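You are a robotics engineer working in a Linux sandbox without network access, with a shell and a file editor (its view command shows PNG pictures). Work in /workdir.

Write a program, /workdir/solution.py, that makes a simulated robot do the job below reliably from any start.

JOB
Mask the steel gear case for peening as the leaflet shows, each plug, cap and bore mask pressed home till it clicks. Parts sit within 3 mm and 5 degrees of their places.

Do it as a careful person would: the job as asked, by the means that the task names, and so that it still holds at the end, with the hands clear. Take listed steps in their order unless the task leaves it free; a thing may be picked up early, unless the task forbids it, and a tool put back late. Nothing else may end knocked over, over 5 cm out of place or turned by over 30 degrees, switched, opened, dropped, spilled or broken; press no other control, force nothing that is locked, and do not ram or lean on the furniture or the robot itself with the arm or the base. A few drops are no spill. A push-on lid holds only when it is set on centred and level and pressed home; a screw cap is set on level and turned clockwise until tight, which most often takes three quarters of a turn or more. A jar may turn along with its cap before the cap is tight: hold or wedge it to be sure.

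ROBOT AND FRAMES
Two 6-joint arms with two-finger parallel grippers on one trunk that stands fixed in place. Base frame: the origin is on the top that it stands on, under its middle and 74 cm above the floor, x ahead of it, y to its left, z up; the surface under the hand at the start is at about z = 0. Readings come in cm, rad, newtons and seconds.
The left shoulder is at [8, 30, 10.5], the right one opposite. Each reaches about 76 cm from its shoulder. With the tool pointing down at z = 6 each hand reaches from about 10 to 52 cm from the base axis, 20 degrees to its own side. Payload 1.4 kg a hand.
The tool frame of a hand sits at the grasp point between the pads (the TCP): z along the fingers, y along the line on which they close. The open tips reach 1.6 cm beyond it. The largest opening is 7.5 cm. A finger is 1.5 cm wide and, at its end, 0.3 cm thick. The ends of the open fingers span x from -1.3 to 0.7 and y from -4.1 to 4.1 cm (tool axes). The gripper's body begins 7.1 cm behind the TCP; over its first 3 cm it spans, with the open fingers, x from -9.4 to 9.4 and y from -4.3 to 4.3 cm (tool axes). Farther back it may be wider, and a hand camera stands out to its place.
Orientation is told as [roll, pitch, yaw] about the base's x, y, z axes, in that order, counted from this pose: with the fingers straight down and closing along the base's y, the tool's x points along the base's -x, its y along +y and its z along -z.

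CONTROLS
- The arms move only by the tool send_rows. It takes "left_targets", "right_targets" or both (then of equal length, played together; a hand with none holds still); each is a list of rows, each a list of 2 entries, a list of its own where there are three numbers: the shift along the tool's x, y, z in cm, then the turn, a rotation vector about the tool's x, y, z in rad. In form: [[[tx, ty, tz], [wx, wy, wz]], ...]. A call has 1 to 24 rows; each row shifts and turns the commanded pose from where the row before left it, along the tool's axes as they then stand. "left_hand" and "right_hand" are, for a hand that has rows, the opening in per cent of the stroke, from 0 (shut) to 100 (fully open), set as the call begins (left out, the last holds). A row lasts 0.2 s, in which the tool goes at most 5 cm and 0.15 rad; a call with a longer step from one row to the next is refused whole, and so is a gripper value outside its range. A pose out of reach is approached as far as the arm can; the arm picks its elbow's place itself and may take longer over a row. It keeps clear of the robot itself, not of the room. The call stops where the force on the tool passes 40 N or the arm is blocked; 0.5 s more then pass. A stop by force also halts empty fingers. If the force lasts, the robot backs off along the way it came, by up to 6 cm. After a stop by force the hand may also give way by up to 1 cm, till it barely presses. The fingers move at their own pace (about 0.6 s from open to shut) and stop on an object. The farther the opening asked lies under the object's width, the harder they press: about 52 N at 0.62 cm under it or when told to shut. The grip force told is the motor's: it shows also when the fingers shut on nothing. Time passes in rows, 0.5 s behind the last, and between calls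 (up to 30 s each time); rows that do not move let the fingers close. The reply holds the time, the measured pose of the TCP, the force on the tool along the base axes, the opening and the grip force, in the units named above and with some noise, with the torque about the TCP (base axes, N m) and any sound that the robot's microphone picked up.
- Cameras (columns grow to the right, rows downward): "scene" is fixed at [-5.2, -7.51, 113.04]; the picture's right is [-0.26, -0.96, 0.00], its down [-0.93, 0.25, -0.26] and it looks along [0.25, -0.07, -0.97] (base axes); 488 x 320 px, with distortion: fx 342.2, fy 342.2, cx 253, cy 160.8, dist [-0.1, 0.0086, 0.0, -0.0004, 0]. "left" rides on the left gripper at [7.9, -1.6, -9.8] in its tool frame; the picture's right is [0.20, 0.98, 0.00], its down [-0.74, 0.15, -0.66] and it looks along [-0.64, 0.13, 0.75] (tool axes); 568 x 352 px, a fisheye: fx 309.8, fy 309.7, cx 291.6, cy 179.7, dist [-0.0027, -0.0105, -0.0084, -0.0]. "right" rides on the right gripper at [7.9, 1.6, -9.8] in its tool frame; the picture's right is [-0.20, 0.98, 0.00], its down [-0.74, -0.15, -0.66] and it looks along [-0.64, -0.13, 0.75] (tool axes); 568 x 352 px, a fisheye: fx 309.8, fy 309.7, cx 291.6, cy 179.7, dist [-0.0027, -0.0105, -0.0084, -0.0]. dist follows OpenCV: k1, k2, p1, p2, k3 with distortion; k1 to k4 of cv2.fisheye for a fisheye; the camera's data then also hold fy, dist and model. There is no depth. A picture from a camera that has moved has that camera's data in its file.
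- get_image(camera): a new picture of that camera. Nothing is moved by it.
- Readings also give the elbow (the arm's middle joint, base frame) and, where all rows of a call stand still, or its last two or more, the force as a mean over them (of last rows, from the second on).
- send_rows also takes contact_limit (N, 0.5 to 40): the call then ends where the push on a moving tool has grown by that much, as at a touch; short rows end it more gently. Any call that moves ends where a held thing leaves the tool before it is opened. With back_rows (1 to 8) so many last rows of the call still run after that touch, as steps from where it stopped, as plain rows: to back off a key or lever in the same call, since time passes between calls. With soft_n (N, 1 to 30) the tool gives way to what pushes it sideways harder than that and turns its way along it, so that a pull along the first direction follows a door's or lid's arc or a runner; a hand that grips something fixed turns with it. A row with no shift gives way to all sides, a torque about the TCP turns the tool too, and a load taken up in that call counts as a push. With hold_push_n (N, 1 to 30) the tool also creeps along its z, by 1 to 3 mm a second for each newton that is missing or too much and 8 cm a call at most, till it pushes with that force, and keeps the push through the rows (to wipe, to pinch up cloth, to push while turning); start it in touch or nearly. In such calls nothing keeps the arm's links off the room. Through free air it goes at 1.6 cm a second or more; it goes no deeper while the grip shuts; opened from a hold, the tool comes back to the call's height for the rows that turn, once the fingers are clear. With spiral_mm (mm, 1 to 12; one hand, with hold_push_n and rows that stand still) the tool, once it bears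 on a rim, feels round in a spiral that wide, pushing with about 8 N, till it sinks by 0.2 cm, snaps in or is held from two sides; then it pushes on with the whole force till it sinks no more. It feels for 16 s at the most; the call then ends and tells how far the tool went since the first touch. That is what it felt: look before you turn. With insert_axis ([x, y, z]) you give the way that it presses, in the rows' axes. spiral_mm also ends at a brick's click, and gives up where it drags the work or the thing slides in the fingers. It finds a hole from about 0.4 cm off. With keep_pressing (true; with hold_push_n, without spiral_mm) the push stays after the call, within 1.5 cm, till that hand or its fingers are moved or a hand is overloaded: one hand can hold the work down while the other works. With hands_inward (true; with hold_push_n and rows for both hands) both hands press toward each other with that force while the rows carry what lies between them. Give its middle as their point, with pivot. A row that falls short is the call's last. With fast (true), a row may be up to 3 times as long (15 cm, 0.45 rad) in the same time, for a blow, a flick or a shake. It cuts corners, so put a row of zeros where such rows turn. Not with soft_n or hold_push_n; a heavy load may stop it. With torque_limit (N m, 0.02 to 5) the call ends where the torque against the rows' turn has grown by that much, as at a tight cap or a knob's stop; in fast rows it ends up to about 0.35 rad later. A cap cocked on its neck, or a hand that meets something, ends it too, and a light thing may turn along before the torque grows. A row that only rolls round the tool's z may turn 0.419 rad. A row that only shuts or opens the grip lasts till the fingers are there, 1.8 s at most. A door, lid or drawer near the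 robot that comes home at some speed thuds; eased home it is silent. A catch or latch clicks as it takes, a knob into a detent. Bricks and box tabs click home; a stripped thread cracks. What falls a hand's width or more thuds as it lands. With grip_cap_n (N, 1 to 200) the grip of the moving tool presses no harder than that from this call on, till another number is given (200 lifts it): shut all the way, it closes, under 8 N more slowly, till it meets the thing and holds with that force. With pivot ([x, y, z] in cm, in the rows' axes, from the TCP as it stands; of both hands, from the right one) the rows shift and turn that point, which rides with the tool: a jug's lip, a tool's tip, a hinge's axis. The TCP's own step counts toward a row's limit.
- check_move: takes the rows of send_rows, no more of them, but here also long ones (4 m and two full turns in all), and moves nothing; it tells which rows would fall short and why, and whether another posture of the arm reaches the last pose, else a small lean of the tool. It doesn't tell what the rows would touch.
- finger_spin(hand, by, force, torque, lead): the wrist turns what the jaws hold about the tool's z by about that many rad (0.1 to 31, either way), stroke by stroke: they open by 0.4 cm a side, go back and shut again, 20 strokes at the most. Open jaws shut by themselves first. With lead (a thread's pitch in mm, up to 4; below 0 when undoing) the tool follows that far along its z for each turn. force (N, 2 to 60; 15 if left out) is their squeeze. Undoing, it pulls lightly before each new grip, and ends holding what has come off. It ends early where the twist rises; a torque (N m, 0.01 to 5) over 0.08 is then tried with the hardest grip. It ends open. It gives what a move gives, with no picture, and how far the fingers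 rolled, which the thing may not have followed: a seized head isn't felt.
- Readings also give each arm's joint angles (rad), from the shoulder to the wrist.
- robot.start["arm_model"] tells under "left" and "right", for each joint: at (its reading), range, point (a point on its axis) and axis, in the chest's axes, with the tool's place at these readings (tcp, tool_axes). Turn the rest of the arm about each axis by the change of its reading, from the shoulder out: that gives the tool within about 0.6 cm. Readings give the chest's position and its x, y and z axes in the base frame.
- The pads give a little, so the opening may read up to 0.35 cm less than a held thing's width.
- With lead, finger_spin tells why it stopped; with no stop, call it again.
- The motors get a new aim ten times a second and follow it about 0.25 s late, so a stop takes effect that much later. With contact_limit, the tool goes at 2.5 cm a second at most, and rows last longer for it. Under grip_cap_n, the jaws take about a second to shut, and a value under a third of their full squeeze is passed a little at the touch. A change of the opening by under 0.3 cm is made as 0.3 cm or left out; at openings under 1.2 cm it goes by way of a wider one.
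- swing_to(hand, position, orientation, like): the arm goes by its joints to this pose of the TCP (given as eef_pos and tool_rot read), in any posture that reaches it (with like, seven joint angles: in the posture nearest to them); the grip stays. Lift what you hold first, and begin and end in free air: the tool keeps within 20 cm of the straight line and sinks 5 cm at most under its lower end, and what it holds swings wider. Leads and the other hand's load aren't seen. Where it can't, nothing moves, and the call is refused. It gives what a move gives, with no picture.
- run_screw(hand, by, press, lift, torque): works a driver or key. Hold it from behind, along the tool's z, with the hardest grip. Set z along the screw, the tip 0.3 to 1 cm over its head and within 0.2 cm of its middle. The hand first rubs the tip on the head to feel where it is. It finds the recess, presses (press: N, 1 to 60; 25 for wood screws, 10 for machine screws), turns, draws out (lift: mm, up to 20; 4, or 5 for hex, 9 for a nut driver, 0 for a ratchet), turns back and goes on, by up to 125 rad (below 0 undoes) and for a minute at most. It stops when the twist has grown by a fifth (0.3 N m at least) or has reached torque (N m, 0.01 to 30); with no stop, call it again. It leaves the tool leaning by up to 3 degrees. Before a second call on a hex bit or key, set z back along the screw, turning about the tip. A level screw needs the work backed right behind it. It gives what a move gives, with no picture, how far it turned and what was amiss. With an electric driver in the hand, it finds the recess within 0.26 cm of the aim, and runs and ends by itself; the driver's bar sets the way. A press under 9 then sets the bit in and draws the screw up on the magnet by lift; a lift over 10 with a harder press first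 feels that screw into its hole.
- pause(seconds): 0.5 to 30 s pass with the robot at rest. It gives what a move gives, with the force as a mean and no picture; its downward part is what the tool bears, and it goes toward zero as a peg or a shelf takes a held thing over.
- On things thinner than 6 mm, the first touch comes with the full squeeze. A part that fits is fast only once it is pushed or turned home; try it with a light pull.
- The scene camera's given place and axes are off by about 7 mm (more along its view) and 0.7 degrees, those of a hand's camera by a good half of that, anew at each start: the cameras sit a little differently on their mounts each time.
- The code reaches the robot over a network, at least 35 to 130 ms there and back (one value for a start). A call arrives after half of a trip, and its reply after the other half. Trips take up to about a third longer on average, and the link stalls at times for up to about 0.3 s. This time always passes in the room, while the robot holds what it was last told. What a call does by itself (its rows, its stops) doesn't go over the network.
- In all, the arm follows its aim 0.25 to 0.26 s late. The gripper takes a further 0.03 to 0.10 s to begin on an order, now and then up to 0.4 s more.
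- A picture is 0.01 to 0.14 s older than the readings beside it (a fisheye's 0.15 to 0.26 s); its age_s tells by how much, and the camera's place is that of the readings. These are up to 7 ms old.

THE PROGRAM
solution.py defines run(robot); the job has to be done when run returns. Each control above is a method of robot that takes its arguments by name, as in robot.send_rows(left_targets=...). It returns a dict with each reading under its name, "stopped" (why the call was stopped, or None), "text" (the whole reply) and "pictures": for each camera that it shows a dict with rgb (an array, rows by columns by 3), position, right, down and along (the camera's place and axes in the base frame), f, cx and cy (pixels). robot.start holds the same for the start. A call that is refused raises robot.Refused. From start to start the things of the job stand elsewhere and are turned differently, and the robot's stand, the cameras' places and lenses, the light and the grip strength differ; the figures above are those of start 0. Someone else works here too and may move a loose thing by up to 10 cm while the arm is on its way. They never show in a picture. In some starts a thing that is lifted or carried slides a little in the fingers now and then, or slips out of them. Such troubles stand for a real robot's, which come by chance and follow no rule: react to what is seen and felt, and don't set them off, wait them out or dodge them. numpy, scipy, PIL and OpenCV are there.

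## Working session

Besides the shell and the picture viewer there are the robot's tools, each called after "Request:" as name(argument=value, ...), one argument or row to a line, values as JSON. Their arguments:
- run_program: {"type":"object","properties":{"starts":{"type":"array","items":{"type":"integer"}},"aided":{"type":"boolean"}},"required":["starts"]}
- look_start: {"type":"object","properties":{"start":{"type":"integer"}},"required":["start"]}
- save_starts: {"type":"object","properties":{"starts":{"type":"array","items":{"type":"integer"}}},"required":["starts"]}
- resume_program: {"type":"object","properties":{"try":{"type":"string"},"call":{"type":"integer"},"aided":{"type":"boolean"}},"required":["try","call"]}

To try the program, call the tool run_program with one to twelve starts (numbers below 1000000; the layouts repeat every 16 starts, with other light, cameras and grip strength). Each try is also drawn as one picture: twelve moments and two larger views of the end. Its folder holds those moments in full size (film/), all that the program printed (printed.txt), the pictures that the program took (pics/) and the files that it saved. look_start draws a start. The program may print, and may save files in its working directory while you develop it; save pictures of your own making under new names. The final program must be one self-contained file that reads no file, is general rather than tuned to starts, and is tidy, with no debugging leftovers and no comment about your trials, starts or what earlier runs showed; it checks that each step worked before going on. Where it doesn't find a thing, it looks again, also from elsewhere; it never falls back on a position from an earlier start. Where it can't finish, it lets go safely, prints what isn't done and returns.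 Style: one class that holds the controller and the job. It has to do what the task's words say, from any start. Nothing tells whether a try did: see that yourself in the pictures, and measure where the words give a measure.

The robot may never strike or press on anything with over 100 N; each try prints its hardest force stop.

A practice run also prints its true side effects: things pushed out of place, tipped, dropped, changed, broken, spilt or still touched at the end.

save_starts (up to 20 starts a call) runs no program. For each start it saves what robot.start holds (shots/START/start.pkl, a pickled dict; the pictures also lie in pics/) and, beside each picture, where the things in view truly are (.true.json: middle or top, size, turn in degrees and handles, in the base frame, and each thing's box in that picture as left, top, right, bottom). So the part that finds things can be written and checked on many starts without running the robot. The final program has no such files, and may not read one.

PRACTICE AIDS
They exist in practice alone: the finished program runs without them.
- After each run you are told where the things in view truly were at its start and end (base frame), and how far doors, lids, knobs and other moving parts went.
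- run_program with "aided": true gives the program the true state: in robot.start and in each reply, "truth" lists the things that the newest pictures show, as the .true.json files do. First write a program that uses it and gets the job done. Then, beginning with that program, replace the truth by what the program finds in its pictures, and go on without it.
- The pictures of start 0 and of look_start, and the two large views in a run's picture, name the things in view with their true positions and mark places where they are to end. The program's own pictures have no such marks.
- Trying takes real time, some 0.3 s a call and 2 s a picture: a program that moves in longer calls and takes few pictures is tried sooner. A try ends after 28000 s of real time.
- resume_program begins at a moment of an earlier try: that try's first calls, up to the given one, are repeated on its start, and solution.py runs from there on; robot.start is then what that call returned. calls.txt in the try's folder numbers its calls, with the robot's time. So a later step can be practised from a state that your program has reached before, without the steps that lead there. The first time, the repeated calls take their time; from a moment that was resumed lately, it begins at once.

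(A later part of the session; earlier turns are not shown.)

```bash
cd /workdir && cat src/e_job.py
```

```text
# ---------------------------------------------------------------- the controller and the job

STILL = [[0.0, 0.0, 0.0], [0.0, 0.0, 0.0]]
PARKED = np.array([0.7, -0.35, 2.1, 1.3, 0.0, 0.0])
STANDOFF = 3.5
HOVER = 0.55
# The parts are of rubber, and keep their shape only in a light grip.
LIGHT_GRIP, FULL_GRIP = 12, 200
# Where to aim beside a seat's middle, try after try: along and across the way that the camera looks.
SEARCH = [(0, 0), (0, 0), (0.12, 0), (-0.12, 0), (0, 0.1), (0, -0.1), (0.23, 0), (-0.23, 0)]
# A dying wobble frees a joint of its friction, and leaves it at its aim.
WOBBLE = 3 * np.sin(np.arange(1, 17) * np.pi / 2) * np.linspace(15 / 16, 0, 16)
SHOULDER = np.eye(6)[1]
ERROR_SPREAD = np.array([0.035] * 6 + [0.02] * 4 + [0.5] * 3 + [0.008] * 3)


class Masker:
    """Finds the case and the parts, turns each part upright and presses it home.

    A step that does not work raises RuntimeError; the job then puts down what it holds and tries again.
    """

    def __init__(self, robot):
        self.robot = robot
        self.now = robot.start
        self.random = np.random.default_rng(0)
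        self.lens = {hand: make_view(robot.start["pictures"][hand]) for hand in SIDE}
        self.told_mount = {hand: np.linalg.inv(self.read_pose(hand)) @ self.lens[hand].told for hand in SIDE}
        self.errors = {hand: np.zeros(16) for hand in SIDE}
        self.slack = {hand: np.zeros(6) for hand in SIDE}
        self.held = {hand: None for hand in SIDE}
        self.finger_fits = {}
        self.case_fits = []
        self.case = None
        self.filled = set()
        self.parts = []
        self.bare = np.zeros(GRID.shape[:2], bool)
        self.meetings = {}
        self.clicks = 0
        self.map_bench()

    # ------------------------------------------------------------ readings

    def read_pose(self, hand):
        axes = Rotation.from_euler("xyz", self.now[hand + "_tool_rot"]).as_matrix() @ DOWN
        return pose(self.now[hand + "_eef_pos"], axes)

    def joints(self, hand):
        return joints_for(SIDE[hand], self.read_pose(hand))

    def gap(self, hand):
        return self.now[hand + "_finger_gap"]

    def tool_at(self, hand, joints, errors=None):
        """Where the tool truly is at these readings of the joints."""
        errors = self.errors[hand] if errors is None else errors
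        return arm_shape(SIDE[hand], joints + joint_error(SIDE[hand], joints, errors))[0]

    def tool(self, hand):
        return self.tool_at(hand, self.joints(hand))

    def joints_to(self, hand, tool):
        """The readings of the joints at which the tool truly has this pose."""
        true = joints = joints_for(SIDE[hand], tool)
        for _ in range(2):
            joints = true - joint_error(SIDE[hand], joints, self.errors[hand])
        return joints

    def room(self, hand, tools):
        """How far the arm is from a joint's stop or the post between the arms; below zero where it is out of reach."""
        true = joints_for(SIDE[hand], tools)
        joints = true - self.errors[hand][:6]
        _, shoulder, _, wrist = arm_shape(SIDE[hand], true)
        post = np.min([np.linalg.norm((shoulder + share * (wrist - shoulder))[..., :2], axis=-1)
                       for share in (0.6, 0.8, 1.0)], 0)
        return np.min([(joints - JOINT_LOW).min(-1), (JOINT_HIGH - joints).min(-1), true[..., 2] - JOINT_LOW[2],
                       (post - 9) / 15], 0)

    def mount(self, hand, errors=None):
        return self.told_mount[hand] @ nudge((self.errors[hand] if errors is None else errors)[10:])

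    # ------------------------------------------------------------ free space

    def map_bench(self):
        """Takes all that was never seen to be bare wood as standing there: low, or rising away from the robot."""
        taken = ~self.bare
        if self.case is not None:
            taken &= ~self.on_case(GRID, 1.0)
        taken = cv2.morphologyEx(taken.astype(np.uint8), cv2.MORPH_OPEN, np.ones((9, 9), np.uint8))
        far = cv2.morphologyEx(taken * (GRID[..., 0] > 42), cv2.MORPH_CLOSE, np.ones((25, 25), np.uint8))
        far = cv2.morphologyEx(far, cv2.MORPH_OPEN, np.ones((33, 33), np.uint8))
        self.low = 1.6 * grown(taken, 1)
        self.tall = np.minimum(1.5 * CELL * np.cumsum(grown(far, 4), axis=0), 28)
        raise_disc(self.tall, np.zeros(3), 6.5, 100)
        for side in SIDE.values():
            raise_disc(self.tall, np.array([6.0, 30.0 * side, 0]), 4.5, 14)

    def on_case(self, points, margin):
        return (np.abs((points - self.case[:3, 3]) @ self.case[:3, :2]) < np.array(PLATE[:2]) + margin).all(-1)

    def heights(self, without=None, low=True):
        """How high things stand on each cell of the bench."""
        heights = np.maximum(self.tall, self.low * low)
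        if self.case is None:
            return np.maximum(heights, 6)
        heights = np.maximum(heights, PLATE[2] * self.on_case(GRID, 0.1))
        for index, (kind, _, _) in enumerate(SEATS):
            seat, part = seat_place(self.case, index), PARTS[kind]
            raise_disc(heights, seat[:3, 3], BOSSES[kind][0] + 0.1, BOSS_TOP)
            top = seat[2, 3] + part.length if index in self.filled else BOSSES[kind][2]
            raise_disc(heights, seat[:3, 3], part.head + 0.2, top)
        for other in self.parts:
            if other is not without and low:
                part = PARTS[other.kind]
                raise_disc(heights, other.spot, max(part.radius, 1.3), other.spot[2] + 0.8)
                if part.lying is None:
                    raise_disc(heights, other.spot, 1.5, part.length)
        return heights

    @staticmethod
    def clearance(heights, tools, points):
        """How far the lowest of these points of the hand stays above what stands under it."""
        points = carry(tools, points)
        return (points[..., 2] - heights[cells(points)]).min(-1)

    def load_points(self, hand):
        held = self.held[hand]
        points = hand_points(self.gap(hand))
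        return points if held is None else np.vstack([points, carry(held.grip, part_points(held.kind))])

    def apart(self, hand, tools):
        """The distance between this hand at these poses and the other hand where it is."""
        other = carry(self.tool(OTHER[hand]), self.load_points(OTHER[hand]))
        return cKDTree(other).query(carry(tools, self.load_points(hand)))[0].min(-1)

    # ------------------------------------------------------------ moving

    def call(self, control, **arguments):
        self.now = getattr(self.robot, control)(**arguments)
        self.clicks += any(sound in str(self.now.get("heard")) for sound in ("snap", "click"))
        for hand, held in self.held.items():
            if held is not None and self.gap(hand) < 0.25:
                self.held[hand] = None
                self.lose(held.kind, self.tool(hand)[:3, 3])
                raise RuntimeError(f"the {NAMES[held.kind]} slipped out of the {hand} hand")
        return self.now

    def jog(self, hand, changes, **options):
        """Changes the aims of an arm's joints, row by row; returns why it was stopped, if it was."""
        aims = arm_shape(SIDE[hand], self.joints(hand) + self.slack[hand] + np.vstack([np.zeros(6), changes]))[0]
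        rows = [[step[:3].tolist(), step[3:].tolist()] for step in step_between(aims[:-1], aims[1:])]
        for first in range(0, len(rows), 24):
            stopped = self.call("send_rows", **{hand + "_targets": rows[first:first + 24]}, **options)["stopped"]
            if stopped:
                self.slack[hand] = np.zeros(6)
                return stopped
        return None

    def follow(self, hand, path, **options):
        """Runs the arm through joint readings that lie close together, leading each joint by its friction."""
        start = self.joints(hand)
        aims = path + JOINT_FRICTION * np.clip((path[-1] - np.vstack([start, path])[-2]) / 0.0015, -1, 1)
        stopped = self.jog(hand, aims - start - self.slack[hand], **options)
        if not stopped:
            self.note_slack(hand, start, aims[-1])
        return stopped

    def note_slack(self, hand, start, aim):
        """Keeps track of how far each joint's aim lies ahead of it within its friction."""
        moved = self.joints(hand) - start
        within = np.clip(aim - self.joints(hand), -JOINT_FRICTION, JOINT_FRICTION)
        self.slack[hand] = np.where(np.abs(moved) > 0.002, np.sign(moved) * JOINT_FRICTION, within)

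    def glide(self, hand, goal, pace=1.5, **options):
        """Moves the tool in a straight line, by about pace cm a row; returns why it was stopped, if it was."""
        start = self.tool(hand)
        step = step_between(start, goal)
        count = int(max(np.linalg.norm(step[:3]) / pace, np.linalg.norm(step[3:]) / 0.09)) + 1
        shares = np.arange(1, count + 1)[:, None] / count
        return self.follow(hand, self.joints_to(hand, start @ nudge(shares * step)), **options)

    def settle(self, hand, goal, point, within, tries=3):
        """Moves up to a pose and corrects till a point that rides with the tool is within so much of its place."""
        for _ in range(tries):
            miss = (carry(self.tool(hand), [point]) - carry(goal, [point]))[0] @ goal[:3, :3]
            if np.linalg.norm(miss / within) < 1:
                return
            if self.glide(hand, goal):
                raise RuntimeError(f"the {hand} hand met something")

    def swing(self, hand, joints):
        start, goal = self.joints(hand), arm_shape(SIDE[hand], joints)[0]
        try:
            stopped = self.call("swing_to", hand=hand, position=goal[:3, 3].tolist(),
                                orientation=Rotation.from_matrix(goal[:3, :3] @ DOWN).as_euler("xyz").tolist())["stopped"]
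            self.note_slack(hand, start, joints)
        except self.robot.Refused:
            count = int(np.abs(joints - start).sum() / 0.1) + 1
            stopped = self.follow(hand, np.linspace(start, joints, count + 1)[1:])
        if stopped or np.linalg.norm(self.read_pose(hand)[:3, 3] - goal[:3, 3]) > 2.5:
            raise RuntimeError(f"the {hand} arm did not get through: {stopped}")

    def travel(self, hand, goal, alone=True):
        """Takes the tool to a pose by the first route that keeps clear of the bench and of the other hand."""
        if alone:
            self.park(OTHER[hand])
        start, end = self.joints(hand), self.joints_to(hand, goal)
        routes = [[]] + [route for lift in np.outer((0.2, 0.45), [0, -1, 0, 0, 0, 0])
                         for route in ([start + lift], [end + lift], [start + lift, end + lift])]
        tucked = [np.r_[joints[0], PARKED[1:5], joints[5]] for joints in (start, end)]
        routes += [tucked[:1], tucked[1:], tucked]
        detours = self.random.normal((start + end) / 2 - 0.3 * SHOULDER, [0.3, 0.3, 0.3, 0.3, 0.3, 0.8], (40, 6))
        routes += [[joints] for joints in np.clip(detours, JOINT_LOW + 0.1, JOINT_HIGH - 0.1)]
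        heights, points, best = self.heights(), self.load_points(hand), (-np.inf,)
        for route in routes:
            stops = [start] + route + [end]
            tools = self.tool_at(hand, np.vstack([np.linspace(*leg, 30) for leg in zip(stops, stops[1:])]))
            spare = np.inf
            for space, wanted in ((self.clearance(heights, tools, points), 2.5), (self.apart(hand, tools), 5.0)):
                way = np.linalg.norm(tools[:, None, :3, 3] - tools[[0, -1], :3, 3], axis=-1)
                spare = min(spare, (space - np.minimum(wanted, (space[[0, -1]] - 0.5 + 0.1 * way).min(1))).min())
            if spare > best[0]:
                best = (spare, stops)
            if spare >= 0:
                break
        if best[0] < -1.5:
            raise RuntimeError(f"no free way for the {hand} hand")
        for before, stop in zip(best[1], best[1][1:]):
            for joints in np.linspace(before, stop, int(abs(stop[0] - before[0]) / 1.5) + 2)[1:]:
                self.swing(hand, joints)

    def park(self, hand):
        joints = PARKED * [SIDE[hand], 1, 1, 1, 1, 1]
        if np.abs(self.joints(hand) - joints).max() > 0.15:
            self.travel(hand, self.tool_at(hand, joints), alone=False)

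    def set_gap(self, hand, gap):
        if abs(self.gap(hand) - gap) > 0.2:
            self.call("send_rows", **{hand + "_targets": [STILL], hand + "_hand": float(100 * gap / STROKE)})

    def squeeze(self, hand, force):
        self.call("send_rows", **{hand + "_targets": [STILL] * 4, hand + "_hand": 0}, grip_cap_n=force)

    def shut(self, hand, kind, place):
        self.squeeze(hand, LIGHT_GRIP)
        if self.gap(hand) < 0.25:
            raise RuntimeError(f"the {hand} hand shut on nothing")
        self.held[hand] = SimpleNamespace(kind=kind, grip=centred(np.linalg.inv(self.tool(hand)) @ place, kind))

    def release(self, hand, spare=0.9):
        self.held[hand] = None
        self.set_gap(hand, self.gap(hand) + spare)

    # ------------------------------------------------------------ looking

    def look(self, camera):
        self.call("pause", seconds=0.5)
        view = make_view(self.robot.get_image(camera=camera)["pictures"][camera])
        view.camera, view.readings = camera, {hand: (self.joints(hand), self.gap(hand)) for hand in SIDE}
        add_colours(view)
        return self.place_camera(view)

    def place_camera(self, view):
        """Gives a picture its camera's true pose, as far as known, and the pixels that the robot itself fills."""
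        view.hands = [(self.tool_at(hand, joints), gap) for hand, (joints, gap) in view.readings.items()]
        view.pose, blocked = view.told, np.zeros(view.rgb.shape[:2], np.uint8)
        if view.camera in SIDE:
            joints, gap = view.readings[view.camera]
            view.tool = self.tool_at(view.camera, joints)
            view.pose = view.tool @ self.mount(view.camera)
            blocked = blocked_by_hand(view, view.tool, gap)
        view.blocked = grown(blocked, 2) > 0
        return view

    def shows(self, hand, tools, points):
        """Which points of the bench a hand's camera shows from each of these poses, and from how far."""
        lens, cameras = self.lens[hand], tools @ self.mount(hand)
        lens.pose = self.mount(hand)
        free = grown(blocked_by_hand(lens, np.eye(4), self.gap(hand)), 8) == 0
        seen = carry(np.linalg.inv(cameras), points)
        spots = pixels(lens, seen)
        column, row = np.moveaxis(np.clip(spots, 0, np.array(free.shape[::-1]) - 1).astype(int), -1, 0)
        return inside(lens, spots, 14) & free[row, column], np.linalg.norm(seen, axis=-1)

    def lookouts(self, hand):
        """A fresh set of poses high over the bench that this arm reaches."""
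        low, high = np.array([[-1.7, -0.7, 1.0, -0.6, -0.7, -1.8], [1.7, 0.7, 2.7, 1.4, 0.7, 1.8]])
        tools = self.tool_at(hand, self.random.uniform(low, high, (9000, 6)))
        x, y, z = tools[:, :3, 3].T
        tools = tools[(tools[:, 2, 2] < -0.5) & (z > 9) & (z < 28) & (x > 12) & (y * SIDE[hand] > -10) & (abs(y) < 58)]
< truncated lines 292-636 >
..., part.place = part.place, None
        self.set_gap(hand, plan.gap)
        self.glide(hand, backed(plan.tool, 1.6))
        stopped = self.glide(hand, plan.tool, contact_limit=15)
        if stopped and step_between(self.tool(hand), plan.tool)[2] > 0.35:
            raise RuntimeError(f"the fingers met something beside a {NAMES[part.kind]}")
        if not stopped:
            self.settle(hand, plan.tool, UP * TIP, np.array([0.12, 0.2, 0.25]), 2)
        self.shut(hand, part.kind, place)
        self.forget(part)
        self.glide(hand, shifted(backed(self.tool(hand), 1.5), UP * 2.5))
        return plan

    def put_down(self, hand):
        """Sets the held part on a free spot, placed and turned so that it can be taken as its seat needs."""
        held = self.held[hand]
        kind, heights = held.kind, self.heights()
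        resting = resting_like(self.tool(hand) @ held.grip, kind)
        free = cv2.distanceTransform((heights == 0).astype(np.uint8), cv2.DIST_L2, 5) * CELL - PARTS[kind].radius
        spots = GRID[::8, ::8][(free[::8, ::8] > 2.2) & (GRID[::8, ::8, 0] > 12)]
        spots = spots[(abs(spots[:, 1]) < 36) & (spots[:, 0] < 46)]
        turns = pose(spots[:, None], HEADINGS[::2]).reshape(-1, 4, 4)
        tools = turns @ resting @ np.linalg.inv(held.grip)
        room = np.minimum(self.room(hand, tools), self.room(hand, shifted(tools, UP * STANDOFF)))
        onward, fitters = np.full(len(tools), -1.0), self.fitters(kind)
        for picker, way in product(SIDE, grips(kind, resting)):
            if self.useful(picker, way.use, fitters) and len(way.tools):
                for tool in way.tools[(way.cost <= way.cost.min()) & (way.cost < 0.1)][::6]:
                    onward = np.maximum(onward, self.room(picker, turns @ backed(tool, STANDOFF)))
        score = np.minimum(room, 0.15) + np.minimum(onward, 0.3) + 0.04 * np.minimum(free[cells(turns[:, :3, 3])], 6)
        order = [k for k in np.argsort(-score)[:600] if room[k] > 0.04]
        order = [k for k, space in zip(order, self.clearance(heights, backed(tools[order], 0.3),
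                                                             hand_points(self.gap(hand) + 1))) if space > 0]
        if not order:
            raise RuntimeError(f"no free spot for a {NAMES[kind]}")
        tool, place = tools[order[0]], turns[order[0]] @ resting
        self.travel(hand, shifted(tool, UP * STANDOFF))
        self.glide(hand, shifted(tool, UP * 0.8))
        self.glide(hand, tool, contact_limit=8)
        self.release(hand)
        self.parts.append(SimpleNamespace(kind=kind, spot=middle(place, kind), place=place, worth=1.0, fails=0))
        self.glide(hand, backed(self.tool(hand), STANDOFF))

    def see_held(self, view, hand):
        """Finds in the hand's own picture how the part lies in its fingers."""
        held = self.held[hand]
        fit = track_part(view, held.kind, view.tool @ held.grip, (0.25, 0.12, 0.08), 12)
        if not fit or fit.share < 0.5:
            raise RuntimeError(f"the {NAMES[held.kind]} does not lie in the fingers as it should")
        held.grip = np.linalg.inv(view.tool) @ fit.place

    def plan_pass(self, giver):
        """The giver's pose for a pass, and which of the two crossed poses the taker has."""
        held, taker = self.held[giver], OTHER[giver]
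        if giver not in self.meetings:
            spots = np.array(list(product((17, 21, 25, 30, 35), (-12, -6, 0, 6, 12), (7, 10, 13))), float)
            leans = turn(list(product(np.arange(-1.2, 1.21, 0.3), np.arange(-1.2, 1.21, 0.3), [0])))
            self.meetings[giver] = pose(spots[:, None], (HEADINGS[::2, None] @ DOWN @ leans).reshape(-1, 3, 3))
            self.meetings[giver] = self.meetings[giver][self.room(giver, self.meetings[giver]) > 0.25]
        tools = self.meetings[giver]
        takers = taker_poses(tools @ held.grip, tools, held.kind, PARTS[held.kind].take)
        room = np.minimum(np.minimum(self.room(taker, takers), self.room(taker, backed(takers, 9))),
                          self.room(giver, tools))
        wrists = carry(takers, [[-4.4, 0, -26]])[..., 0, :2], carry(tools, [[-4.4, 0, -20]])[..., 0, :2]
        post = np.minimum(*(np.linalg.norm(wrist, axis=-1) for wrist in wrists))
        score = (np.minimum(room, 0.45) - 0.015 * tools[:, 2, 3] - 0.15 * self.on_case(tools[:, :3, 3], 4)
                 - np.maximum(17 - post, 0))
        heights = self.heights()
        for crossing, index in zip(*np.unravel_index(np.argsort(-score, axis=None)[:3000], score.shape)):
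            poses = np.array([tools[index], takers[crossing, index], backed(takers[crossing, index], 9)])
            if room[crossing, index] > 0.1 and self.clearance(heights, poses, hand_points(3)).min() > 2.5:
                return tools[index], crossing
        raise RuntimeError("no place for the hands to meet")

    def pass_on(self, giver):
        """Passes a part that is held by its foot to the other hand, which takes it by the head."""
        taker, held = OTHER[giver], self.held[giver]
        kind, part = held.kind, PARTS[held.kind]
        self.travel(giver, self.plan_pass(giver)[0])
        view = self.look(giver)
        self.see_held(view, giver)
        tool, crossing = self.plan_pass(giver)
        if np.linalg.norm(step_between(self.tool(giver), tool) / ([2.0] * 3 + [0.2] * 3)) > 1:
            crossing = int(np.argmax(self.room(taker, taker_poses(view.tool @ held.grip, view.tool, kind, part.take))))
        gap = 2 * part.head + 1.0
        for take in np.arange(part.take, 0.5, -0.1):
            fingers = carry(taker_poses(held.grip, np.eye(4), kind, take)[crossing], np.vstack(finger_points(gap)))
            if not (fingers[:, 0] < EDGE + 0.22)[fingers[:, 2] < TIP + 0.2].any():
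                break
        else:
            raise RuntimeError(f"too little of the {NAMES[kind]} stands out of the fingers")
        place = self.tool(giver) @ held.grip
        goal = taker_poses(place, self.tool(giver), kind, take)[crossing]
        self.set_gap(taker, gap)
        self.travel(taker, backed(goal, 9), alone=False)
        self.glide(taker, backed(goal, 2.2), pace=2.5)
        view = self.look(taker)
        fit = track_part(view, kind, self.tool(giver) @ held.grip, (0.5, 0.25, 0.05), 22)
        if not fit or fit.share < 0.5:
            raise RuntimeError(f"the {taker} camera does not make out the {NAMES[kind]} in the other hand")
        if part.is_cap and cap_mouth(view, kind, fit.place)[2] < 0.6:
            held.grip = flipped(held.grip, kind)
            raise RuntimeError(f"the {NAMES[kind]} is held the wrong way round")
        goal = taker_poses(fit.place, self.tool(giver), kind, take)[crossing]
        self.settle(taker, goal, UP * TIP, np.array([0.12, 0.15, 0.15]))
        self.shut(taker, kind, fit.place)
        self.release(giver)
        self.glide(giver, self.tool(giver) @ pose([-3.5, 0, -2.5]))
        self.park(giver)

    # ------------------------------------------------------------ fitting a part

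    def go_over_seat(self, hand):
        """Chooses a seat for the held part and takes it there, high enough to clear all that is on the case."""
        held = self.held[hand]
        seats, tools, room = self.seat_poses(hand, held.kind, held.grip)
        shown = self.shows(hand, shifted(tools, UP * 2), carry(self.case, case_edges()[0][::12]))[0].mean(1)
        others = self.seat_poses(OTHER[hand], held.kind, held.grip)[2].reshape(-1, len(HEADINGS)).max(1)
        score = (2 * np.minimum(room, 0.25) + np.minimum(shown, 0.5) - 0.3 * (others > 0.15).repeat(len(HEADINGS))
                 - 5 * (room < 0.03) - 5 * (self.clearance(self.heights(), tools, hand_points(3)[-50:]) < 0.5))
        best = score.argmax()
        self.travel(hand, shifted(tools[best], UP * (6.5 - carry(tools[best], [held.grip[:3, 3]])[0, 2])))
        return seats[best]

    def see_mouth(self, hand, seat, learn=False):
        """Finds the case and the held part in one picture; returns the part's pose as it first meets its seat."""
        view = self.look(hand)
        fit = self.see_case(view)
        if not fit:
            raise RuntimeError("the case is not where it was")
        if learn:
            self.learn(view, fit)
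        self.see_held(view, hand)
        mouth = shifted(seat_place(view.pose @ fit.seen, seat), UP * way_in(SEATS[seat][0]))
        return pose(mouth[:3, 3], axes_from(mouth[:3, 2], (view.tool @ self.held[hand].grip)[:3, 0]))

    def foot(self, hand):
        """Where the held part's foot is, and how it moves with each joint."""
        tools = self.tool_at(hand, self.joints(hand) + 1e-3 * np.vstack([np.zeros(6), np.eye(6)]))
        feet = (tools @ self.held[hand].grip)[:, :3, 3]
        return feet[0], (feet[1:] - feet[0]).T / 1e-3

    def off_aim(self, hand, point):
        """The turns of the wrist after which the shoulder alone lowers the foot onto a point, and their way in cm."""
        foot, rates = self.foot(hand)
        turns = np.r_[0, 0, 0, np.linalg.solve(rates[:, [1, 3, 4]], point - foot)[1:], 0]
        return turns, np.linalg.norm(rates @ turns)

    def trim(self, hand, point):
        """Aims the foot by the wrist alone, as the other joints stick and have play."""
        wrist = np.array([0, 0, 0, 1, 1, 0])
        for _ in range(4):
            turns, way = self.off_aim(hand, point)
            if way < 0.035:
                return
            rise = np.minimum(np.arange(1, len(WOBBLE) + 1) / 3, 1)
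            self.jog(hand, wrist * (np.outer(rise, turns - self.slack[hand]) + np.outer(WOBBLE, JOINT_FRICTION)))
            self.slack[hand] = self.slack[hand] * (1 - wrist)

    def lower(self, hand, by):
        """Lowers or lifts the foot by the shoulder alone, which keeps it on one arc."""
        lead = SHOULDER * (np.sign(by) * JOINT_FRICTION - self.slack[hand])
        change = lead - SHOULDER * by / self.foot(hand)[1][2, 1]
        if not self.jog(hand, np.linspace(0, change, 4 + int(5 * abs(by)))[1:]):
            self.slack[hand] = self.slack[hand] + lead

    def line_up(self, hand, seat, mouth, aside):
        """Brings the held part upright and just over its seat, till a picture shows it there; returns the mouth."""
        for attempt in range(5):
            held, tool = self.held[hand], self.tool(hand)
            across = unit(tool[:3, 1] * [1, 1, 0])
            goal = shifted(mouth, aside[0] * np.cross(UP, across) + aside[1] * across)
            left, way = step_between(goal, tool @ held.grip), self.off_aim(hand, goal[:3, 3])[1]
            if abs(left[2] - HOVER) > 0.3 or np.linalg.norm(left[3:]) > 0.07 or way > 0.5:
                joints = self.joints_to(hand, goal @ np.linalg.inv(held.grip))
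                above = self.tool_at(hand, joints + SHOULDER * HOVER / self.foot(hand)[1][2, 1])
                if np.linalg.norm(left[:2]) > 1:
                    self.glide(hand, shifted(above, UP * max(left[2] - HOVER, 0)))
                self.glide(hand, above, pace=0.5)
            elif attempt and way < 0.05:
                break
            self.trim(hand, goal[:3, 3])
            mouth = self.see_mouth(hand, seat)
        return mouth

    def dip(self, hand, mouth):
        """Lowers the part lightly; True if it went in, else it is lifted again."""
        def depth():
            return mouth[2, 3] - self.foot(hand)[0][2]

        for goal in (0.75, 0.9):
            self.lower(hand, goal - depth())
            if depth() > 0.5:
                return True
        self.lower(hand, -1.2 - HOVER)
        return False

    def press(self, hand, axis):
        """Pushes along an axis of the tool till the part clicks; False if it does not."""
        clicks = self.clicks
        for force in (20, 30, 30):
            self.call("send_rows", **{hand + "_targets": [STILL] * 5}, hold_push_n=force, insert_axis=axis.tolist())
            self.slack[hand] = np.zeros(6)
            if self.clicks > clicks:
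                return True
        return False

    def fit(self, hand):
        """Takes the held part to an open seat and presses it home."""
        held, seat = self.held[hand], self.go_over_seat(hand)
        mouth, clicks = self.see_mouth(hand, seat, learn=True), self.clicks
        for aside in SEARCH:
            mouth = self.line_up(hand, seat, mouth, aside)
            if self.dip(hand, mouth):
                break
        else:
            raise RuntimeError(f"the {NAMES[held.kind]} does not find its seat")
        if self.clicks == clicks:
            self.squeeze(hand, FULL_GRIP)
            self.press(hand, -held.grip[:3, 2])
        self.release(hand)
        self.filled.add(seat)
        self.glide(hand, shifted(self.tool(hand), UP * STANDOFF))

    # ------------------------------------------------------------ the job

    def advance(self, kind):
        """Brings one part a step nearer: to its seat, or to a spot from which it can be taken there."""
        part = self.next_part(kind)
        try:
            if part.place is None:
                self.examine(part)
            plan = self.pick(part)
        except RuntimeError:
            part.fails, part.place = part.fails + 1, None
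            raise
        if plan.use == "move":
            self.put_down(plan.hand)
        elif plan.use == "pass":
            self.pass_on(plan.hand)
            self.fit(OTHER[plan.hand])
        else:
            self.fit(plan.hand)

    def let_go(self):
        """Backs both hands off, and puts down what they hold."""
        for hand in sorted(SIDE, key=lambda hand: self.held[hand] is not None):
            try:
                tool = self.tool(hand)
                if self.apart(hand, tool) < 5 or self.clearance(self.heights(), tool, self.load_points(hand)) < 2:
                    self.glide(hand, backed(tool, STANDOFF))
                if self.held[hand] is not None:
                    self.put_down(hand)
            except RuntimeError as trouble:
                print(f"While letting go: {trouble}.")

    def work(self):
        self.sweep(self.calibrate())
        for kind in ORDER:
            for _ in range(8 + 4 * len(self.open_seats(kind))):
                if not self.open_seats(kind):
                    break
                try:
                    self.advance(kind)
                except RuntimeError as trouble:
                    print(f"Trying again: {trouble}.")
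                    self.let_go()
            if self.open_seats(kind):
                return

    def run(self):
        try:
            self.work()
            for hand in SIDE:
                self.park(hand)
        except RuntimeError as trouble:
            print(f"Stopped: {trouble}.")
        missing = [NAMES[kind] for kind in ORDER for _ in self.open_seats(kind)]
        print("Not fitted: " + ", ".join(missing) + "." if missing else "The case is masked.")


def run(robot):
    Masker(robot).run()
```

```bash
cd /workdir && cat src/a_geom.py src/b_things.py
```

```text
"""Masks the steel gear case for peening, in the order of the leaflet.

Lengths are in cm, angles in rad. A pose is a 4 x 4 matrix. A part's own frame has its
origin in the middle of the end that goes in first, and its z axis toward its head.
"""
from itertools import product
from types import SimpleNamespace

import cv2
import numpy as np
from scipy.ndimage import map_coordinates
from scipy.optimize import least_squares
from scipy.spatial import cKDTree
from scipy.spatial.transform import Rotation

# ---------------------------------------------------------------- the robot

SIDE = {"left": 1, "right": -1}
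OTHER = {"left": "right", "right": "left"}
DOWN = np.diag([-1.0, 1.0, -1.0])
UP = np.array([0.0, 0.0, 1.0])
STROKE = 7.5
JOINT_LOW = np.array([-2.4, -1.53, 0.5, -1.53, -1.53, -2.05])
JOINT_HIGH = np.array([2.4, 2.05, 3.0, 1.53, 1.53, 2.05])
JOINT_FRICTION = np.array([4.0, 9.0, 6.0, 3.5, 4.5, 4.0]) / 1000
# The fingers in the tool's frame: z of the tips, x of the straight edge and of the middle of the tips.
TIP, EDGE, MIDDLE = 1.5, 0.68, 0.12
# Along a finger: z, the x of its slanting edge, its thickness.
FINGER = np.array([[-7.1, -9.4, 2.0], [-5.2, -9.4, 2.0], [-4.3, -7.1, 2.0], [-3.0, -5.0, 1.5],
                   [-1.2, -2.9, 0.76], [0.0, -1.8, 0.55], [TIP, -0.42, 0.27]])
# The outline of a finger as its hand's camera sees it: x, way out from the pad, z.
FINGER_OUTLINE = np.array([[-3.93, 0.173, -2.311], [-1.797, 0.019, 0.0], [-0.406, 0.003, 1.5], [0.632, 0.007, 1.492],
                           [0.683, 0.268, 1.518], [0.678, 0.755, -1.217], [0.68, 2.003, -4.209]])


def turn(vector):
    return Rotation.from_rotvec(vector).as_matrix()


def unit(vector):
    vector = np.asarray(vector, float)
    return vector / (np.linalg.norm(vector, axis=-1, keepdims=True) + 1e-12)


def pose(position=(0, 0, 0), axes=np.eye(3)):
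    position, axes = np.asarray(position, float), np.asarray(axes, float)
    result = np.zeros(np.broadcast_shapes(position.shape[:-1], axes.shape[:-2]) + (4, 4))
    result[..., :3, :3], result[..., :3, 3], result[..., 3, 3] = axes, position, 1
    return result


def axes_from(z, x):
    """Right-handed axes with this z and with x as near as can be to the one given."""
    z = unit(z)
    y = unit(np.cross(z, x))
    return np.stack(np.broadcast_arrays(np.cross(y, z), y, z), -1)


def nudge(step):
    return pose(step[..., :3], turn(step[..., 3:]))


def step_between(start, end):
    """The shift and turn, in the axes of start, that lead from start to end."""
    change = np.linalg.inv(start) @ end
    return np.concatenate([change[..., :3, 3], Rotation.from_matrix(change[..., :3, :3]).as_rotvec()], -1)


def shifted(start, shift):
    return pose(shift) @ start


def adjoint(frame):
    """Takes a small shift and turn from the axes of this frame to those that it is given in."""
    axes = frame[:3, :3]
    return np.block([[axes, np.cross(frame[:3, 3], axes.T).T], [np.zeros((3, 3)), axes]])


def carry(frame, points):
    return np.asarray(points, float) @ np.swapaxes(frame[..., :3, :3], -1, -2) + frame[..., None, :3, 3]


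def arm_shape(side, joints):
    """The tool's pose, and the places of shoulder, elbow and wrist, at these joint angles."""
    swing, shoulder, elbow, pitch, sway, roll = np.moveaxis(joints, -1, 0)
    zero = np.zeros_like(swing)
    out = np.stack([np.cos(swing), np.sin(swing), zero], -1)
    across = np.stack([-np.sin(swing), np.cos(swing), zero], -1)

    def link(angle):
        return out * np.sin(angle)[..., None] + UP * np.cos(angle)[..., None]

    total = shoulder + elbow + pitch
    at_shoulder = np.array([6.0, 30.0 * side, 10.49]) + 2 * out
    at_elbow = at_shoulder + 26.4 * link(shoulder)
    at_wrist = at_elbow + 25.224 * link(shoulder + elbow - 0.2402)
    z = link(total) * np.cos(sway)[..., None] + across * np.sin(sway)[..., None]
    plain = link(total + np.pi / 2)
    x = plain * np.cos(roll)[..., None] + np.cross(z, plain) * np.sin(roll)[..., None]
    tcp = at_wrist + 7.4 * link(total) + 16.63 * z + 4.4 * x
    return pose(tcp, np.stack([x, np.cross(z, x), z], -1)), at_shoulder, at_elbow, at_wrist


def joints_for(side, tool):
    """The joint angles for a tool pose; out of reach, the elbow's angle comes out below zero."""
    x, z = tool[..., :3, 0], tool[..., :3, 2]
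    hub = tool[..., :3, 3] - 16.63 * z - 4.4 * x - [6.0, 30.0 * side, 10.49]
    swing = np.arctan2(hub[..., 1], hub[..., 0])
    cos, sin = np.cos(swing), np.sin(swing)
    lean = np.arctan2(z[..., 0] * cos + z[..., 1] * sin, -z[..., 2])
    out = np.hypot(hub[..., 0], hub[..., 1]) - 2 - 7.4 * np.sin(lean)
    high = hub[..., 2] + 7.4 * np.cos(lean)
    fold = (out ** 2 + high ** 2 - 26.4 ** 2 - 25.224 ** 2) / (2 * 26.4 * 25.224)
    bend = np.arccos(np.clip(fold, -1, 1))
    shoulder = np.arctan2(out, high) - np.arctan2(25.224 * np.sin(bend), 26.4 + 25.224 * np.cos(bend))
    elbow = np.where(fold > 1, 1 - fold, bend + 0.2402)
    sway = np.arcsin(np.clip(z[..., 1] * cos - z[..., 0] * sin, -1, 1))
    plain = -np.stack([np.cos(lean) * cos, np.cos(lean) * sin, np.sin(lean)], -1)
    roll = np.arctan2((np.cross(plain, x) * z).sum(-1), (plain * x).sum(-1))
    return np.stack([swing, shoulder, elbow, np.pi - lean - shoulder - elbow, sway, roll], -1)


def joint_error(side, joints, errors):
    """By how much the joints truly stand beyond their readings: offsets, and sag under the hand's weight."""
    tool, shoulder, elbow, wrist = arm_shape(side, joints)
    weight = tool[..., :3, 3] - 8 * tool[..., :3, 2] - 4 * tool[..., :3, 0]
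    out = np.stack([np.cos(joints[..., 0]), np.sin(joints[..., 0]), 0 * joints[..., 0]], -1)
    levers = [((weight - joint) * out).sum(-1) for joint in (shoulder, elbow, wrist)]
    levers.append(-8.6 * np.sin(joints[..., 4]))
    result = errors[..., :6] + 0 * joints
    result[..., 1:5] += errors[..., 6:10] * np.stack(levers, -1) / 30
    return result


def finger_points(gap):
    """Points over the two fingers in the tool's frame, one array for each finger."""
    points = []
    for z in (TIP, 0.8, 0.0, -1.2, -2.2, -3.2, -4.3, -5.2):
        back, thickness = (np.interp(z, FINGER[:, 0], FINGER[:, k]) for k in (1, 2))
        for x in np.linspace(back, EDGE, 3 + int((EDGE - back) / 2.5)):
            points += [[x, gap / 2, z], [x, gap / 2 + np.interp(x, [back, EDGE], [min(thickness, 0.9), thickness]), z]]
    return np.array(points), np.array(points) * [1, -1, 1]


def hand_points(gap):
    """Points over the fingers, and with some margin round the gripper's body, camera and wrist."""
    body = list(product((-10, -6, -2, 2, 6, 10.3), (-4.9, 0, 4.9), (-6.6, -11)))
    wrist = list(product((-9, 0), (-4.5, 4.5), (-15, -20))) + list(product((10.5,), (-4, 4), (-14,)))
    return np.vstack(finger_points(gap) + (body, wrist))


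def in_fingers(points, gap, margin):
    """Whether points, given in the tool's frame, lie in a finger or within the margin of one."""
    x, out, z = points[..., 0], np.abs(points[..., 1]) - gap / 2, points[..., 2]
    return ((z < TIP + margin) & (x < EDGE + margin) & (x > np.interp(z, FINGER[:, 0], FINGER[:, 1]) - margin)
            & (out > -margin) & (out < np.interp(z, FINGER[:, 0], FINGER[:, 2]) + margin))


# ---------------------------------------------------------------- the case and the parts

BOSS_TOP = 3.0
PLATE = (8.4, 13.6, 1.5)
# By the kind of part that goes there: radius of the boss, radius and height of its hole or pin.
BOSSES = {"green": (3.89, 2.94, 3.0), "orange": (3.09, 2.14, 3.0), "red": (1.04, 0.34, 3.0),
          "yellow": (1.34, 0.64, 3.0), "blue": (1.1, 0.3, 5.0), "white": (1.0, 0.4, 4.1)}
HALF_OF_SEATS = [("blue", 6.4, 11.0), ("red", 6.4, 6.6), ("red", 6.4, 2.2), ("yellow", 6.4, -2.2),
                 ("red", 6.4, -6.6), ("blue", 6.4, -11.0), ("white", 2.1, -11.6), ("yellow", 2.1, 11.6)]
SEATS = [("green", 0.0, 4.5), ("orange", 0.0, -5.4)] + [
    (kind, sign * x, sign * y) for kind, x, y in HALF_OF_SEATS for sign in (1, -1)]
ORDER = ("green", "orange", "red", "yellow", "blue", "white")
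NAMES = {"green": "large bore mask", "orange": "small bore mask", "red": "red plug", "yellow": "yellow plug",
         "blue": "blue cap", "white": "white cap"}


def stopper(tip, shank, flange, handle, length):
    return [[(0, tip), (0.32, shank), (1.0, shank)], [(1.0, flange), (1.19, flange)],
            [(1.19, handle), (length - 0.1, handle), (length, handle - 0.1)]]


def part_type(shape, lying, give, take):
    """A kind of part, as a stack of round pieces, each given by (height, radius) along its profile.

    lying: the angle of its axis to the vertical when it lies on its side. give: how much of it the hand covers
    that passes it on. take: how much of its head the hand covers that fits it.
    """
    profile = np.vstack(shape)
    return SimpleNamespace(shape=shape, profile=profile, length=profile[-1, 0], radius=profile[:, 1].max(),
                           head=shape[-1][0][1], foot=shape[0][1][1], is_cap=len(shape) == 1,
                           lying=lying and np.radians(lying), give=give, take=take)


PARTS = {
    "green": part_type(stopper(2.8, 2.9, 3.5, 1.0, 3.4), None, None, 1.6),
    "orange": part_type(stopper(2.0, 2.1, 2.7, 1.0, 3.4), None, None, 1.6),
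    "red": part_type(stopper(0.23, 0.32, 0.8, 0.6, 2.8), 97, 0.8, 1.3),
    "yellow": part_type(stopper(0.52, 0.6, 1.1, 0.745, 2.8), 103, 0.8, 1.3),
    "blue": part_type([[(0, 0.69), (2.46, 0.69), (2.6, 0.55)]], 90, 0.95, 1.15),
    "white": part_type([[(0, 0.8), (1.65, 0.8), (1.8, 0.65)]], 90, 0.65, 0.75),
}


def along(place, height):
    """The point at this height on a part's axis."""
    return place[..., :3, 3] + place[..., :3, 2] * height


def middle(place, kind):
    return along(place, PARTS[kind].length / 2)


def underside(place, kind):
    """The z of a part's lowest point."""
    rise = place[..., 2, 2, None]
    heights, radii = PARTS[kind].profile.T
    return place[..., 2, 3] + (heights * rise - radii * np.sqrt(np.maximum(1 - rise ** 2, 0))).min(-1)


def part_points(kind):
    return np.vstack([ring(8) * radius + UP * height for height, radius in PARTS[kind].profile])


def seat_place(case, index):
    """The pose of a part that is home in this seat."""
    kind, x, y = SEATS[index]
    return case @ pose([x, y, BOSS_TOP if PARTS[kind].is_cap else BOSS_TOP - 1.0])


def ring(count):
    angle = np.arange(count) * 2 * np.pi / count
    return np.stack([np.cos(angle), np.sin(angle), 0 * angle], -1)


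def case_edges(filled=()):
    """Points on the sharp edges of the case, with the way each edge runs, less those that parts cover."""
    points, ways = [], []
    for index, (kind, x, y) in enumerate(SEATS):
        outer, inner, top = BOSSES[kind]
        for radius, height in [(outer, BOSS_TOP)] + ([] if index in filled else [(inner, top)]):
            circle = ring(int(10 + 12 * radius))
            points.append(circle * radius + [x, y, height])
            ways.append(np.cross(UP, circle))
    for sign, axis in product((1, -1), (0, 1)):
        run = np.arange(2.4 - PLATE[1 - axis], PLATE[1 - axis] - 2.3, 0.7)
        way = np.eye(3)[1 - axis]
        points.append(run[:, None] * way + np.eye(3)[axis] * sign * PLATE[axis] + UP * PLATE[2])
        ways.append(np.tile(way, (len(run), 1)))
    return np.vstack(points), np.vstack(ways)


def finger_edges(gap):
    """Points on the outline of both fingers in the tool's frame, running clockwise as the camera sees them."""
    points, ways = [], []
    for start, end, count in zip(FINGER_OUTLINE, FINGER_OUTLINE[1:], (12, 10, 6, 2, 12, 12)):
        share = (np.arange(count) + 0.5) / count * 0.84 + 0.08
        points.append(start + share[:, None] * (end - start) + [0, gap / 2, 0])
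        ways.append(np.tile(unit(end - start), (count, 1)))
    points, ways = np.vstack(points), np.vstack(ways)
    return np.vstack([points, points * [1, -1, 1]]), np.vstack([ways, ways * [-1, 1, -1]])
```

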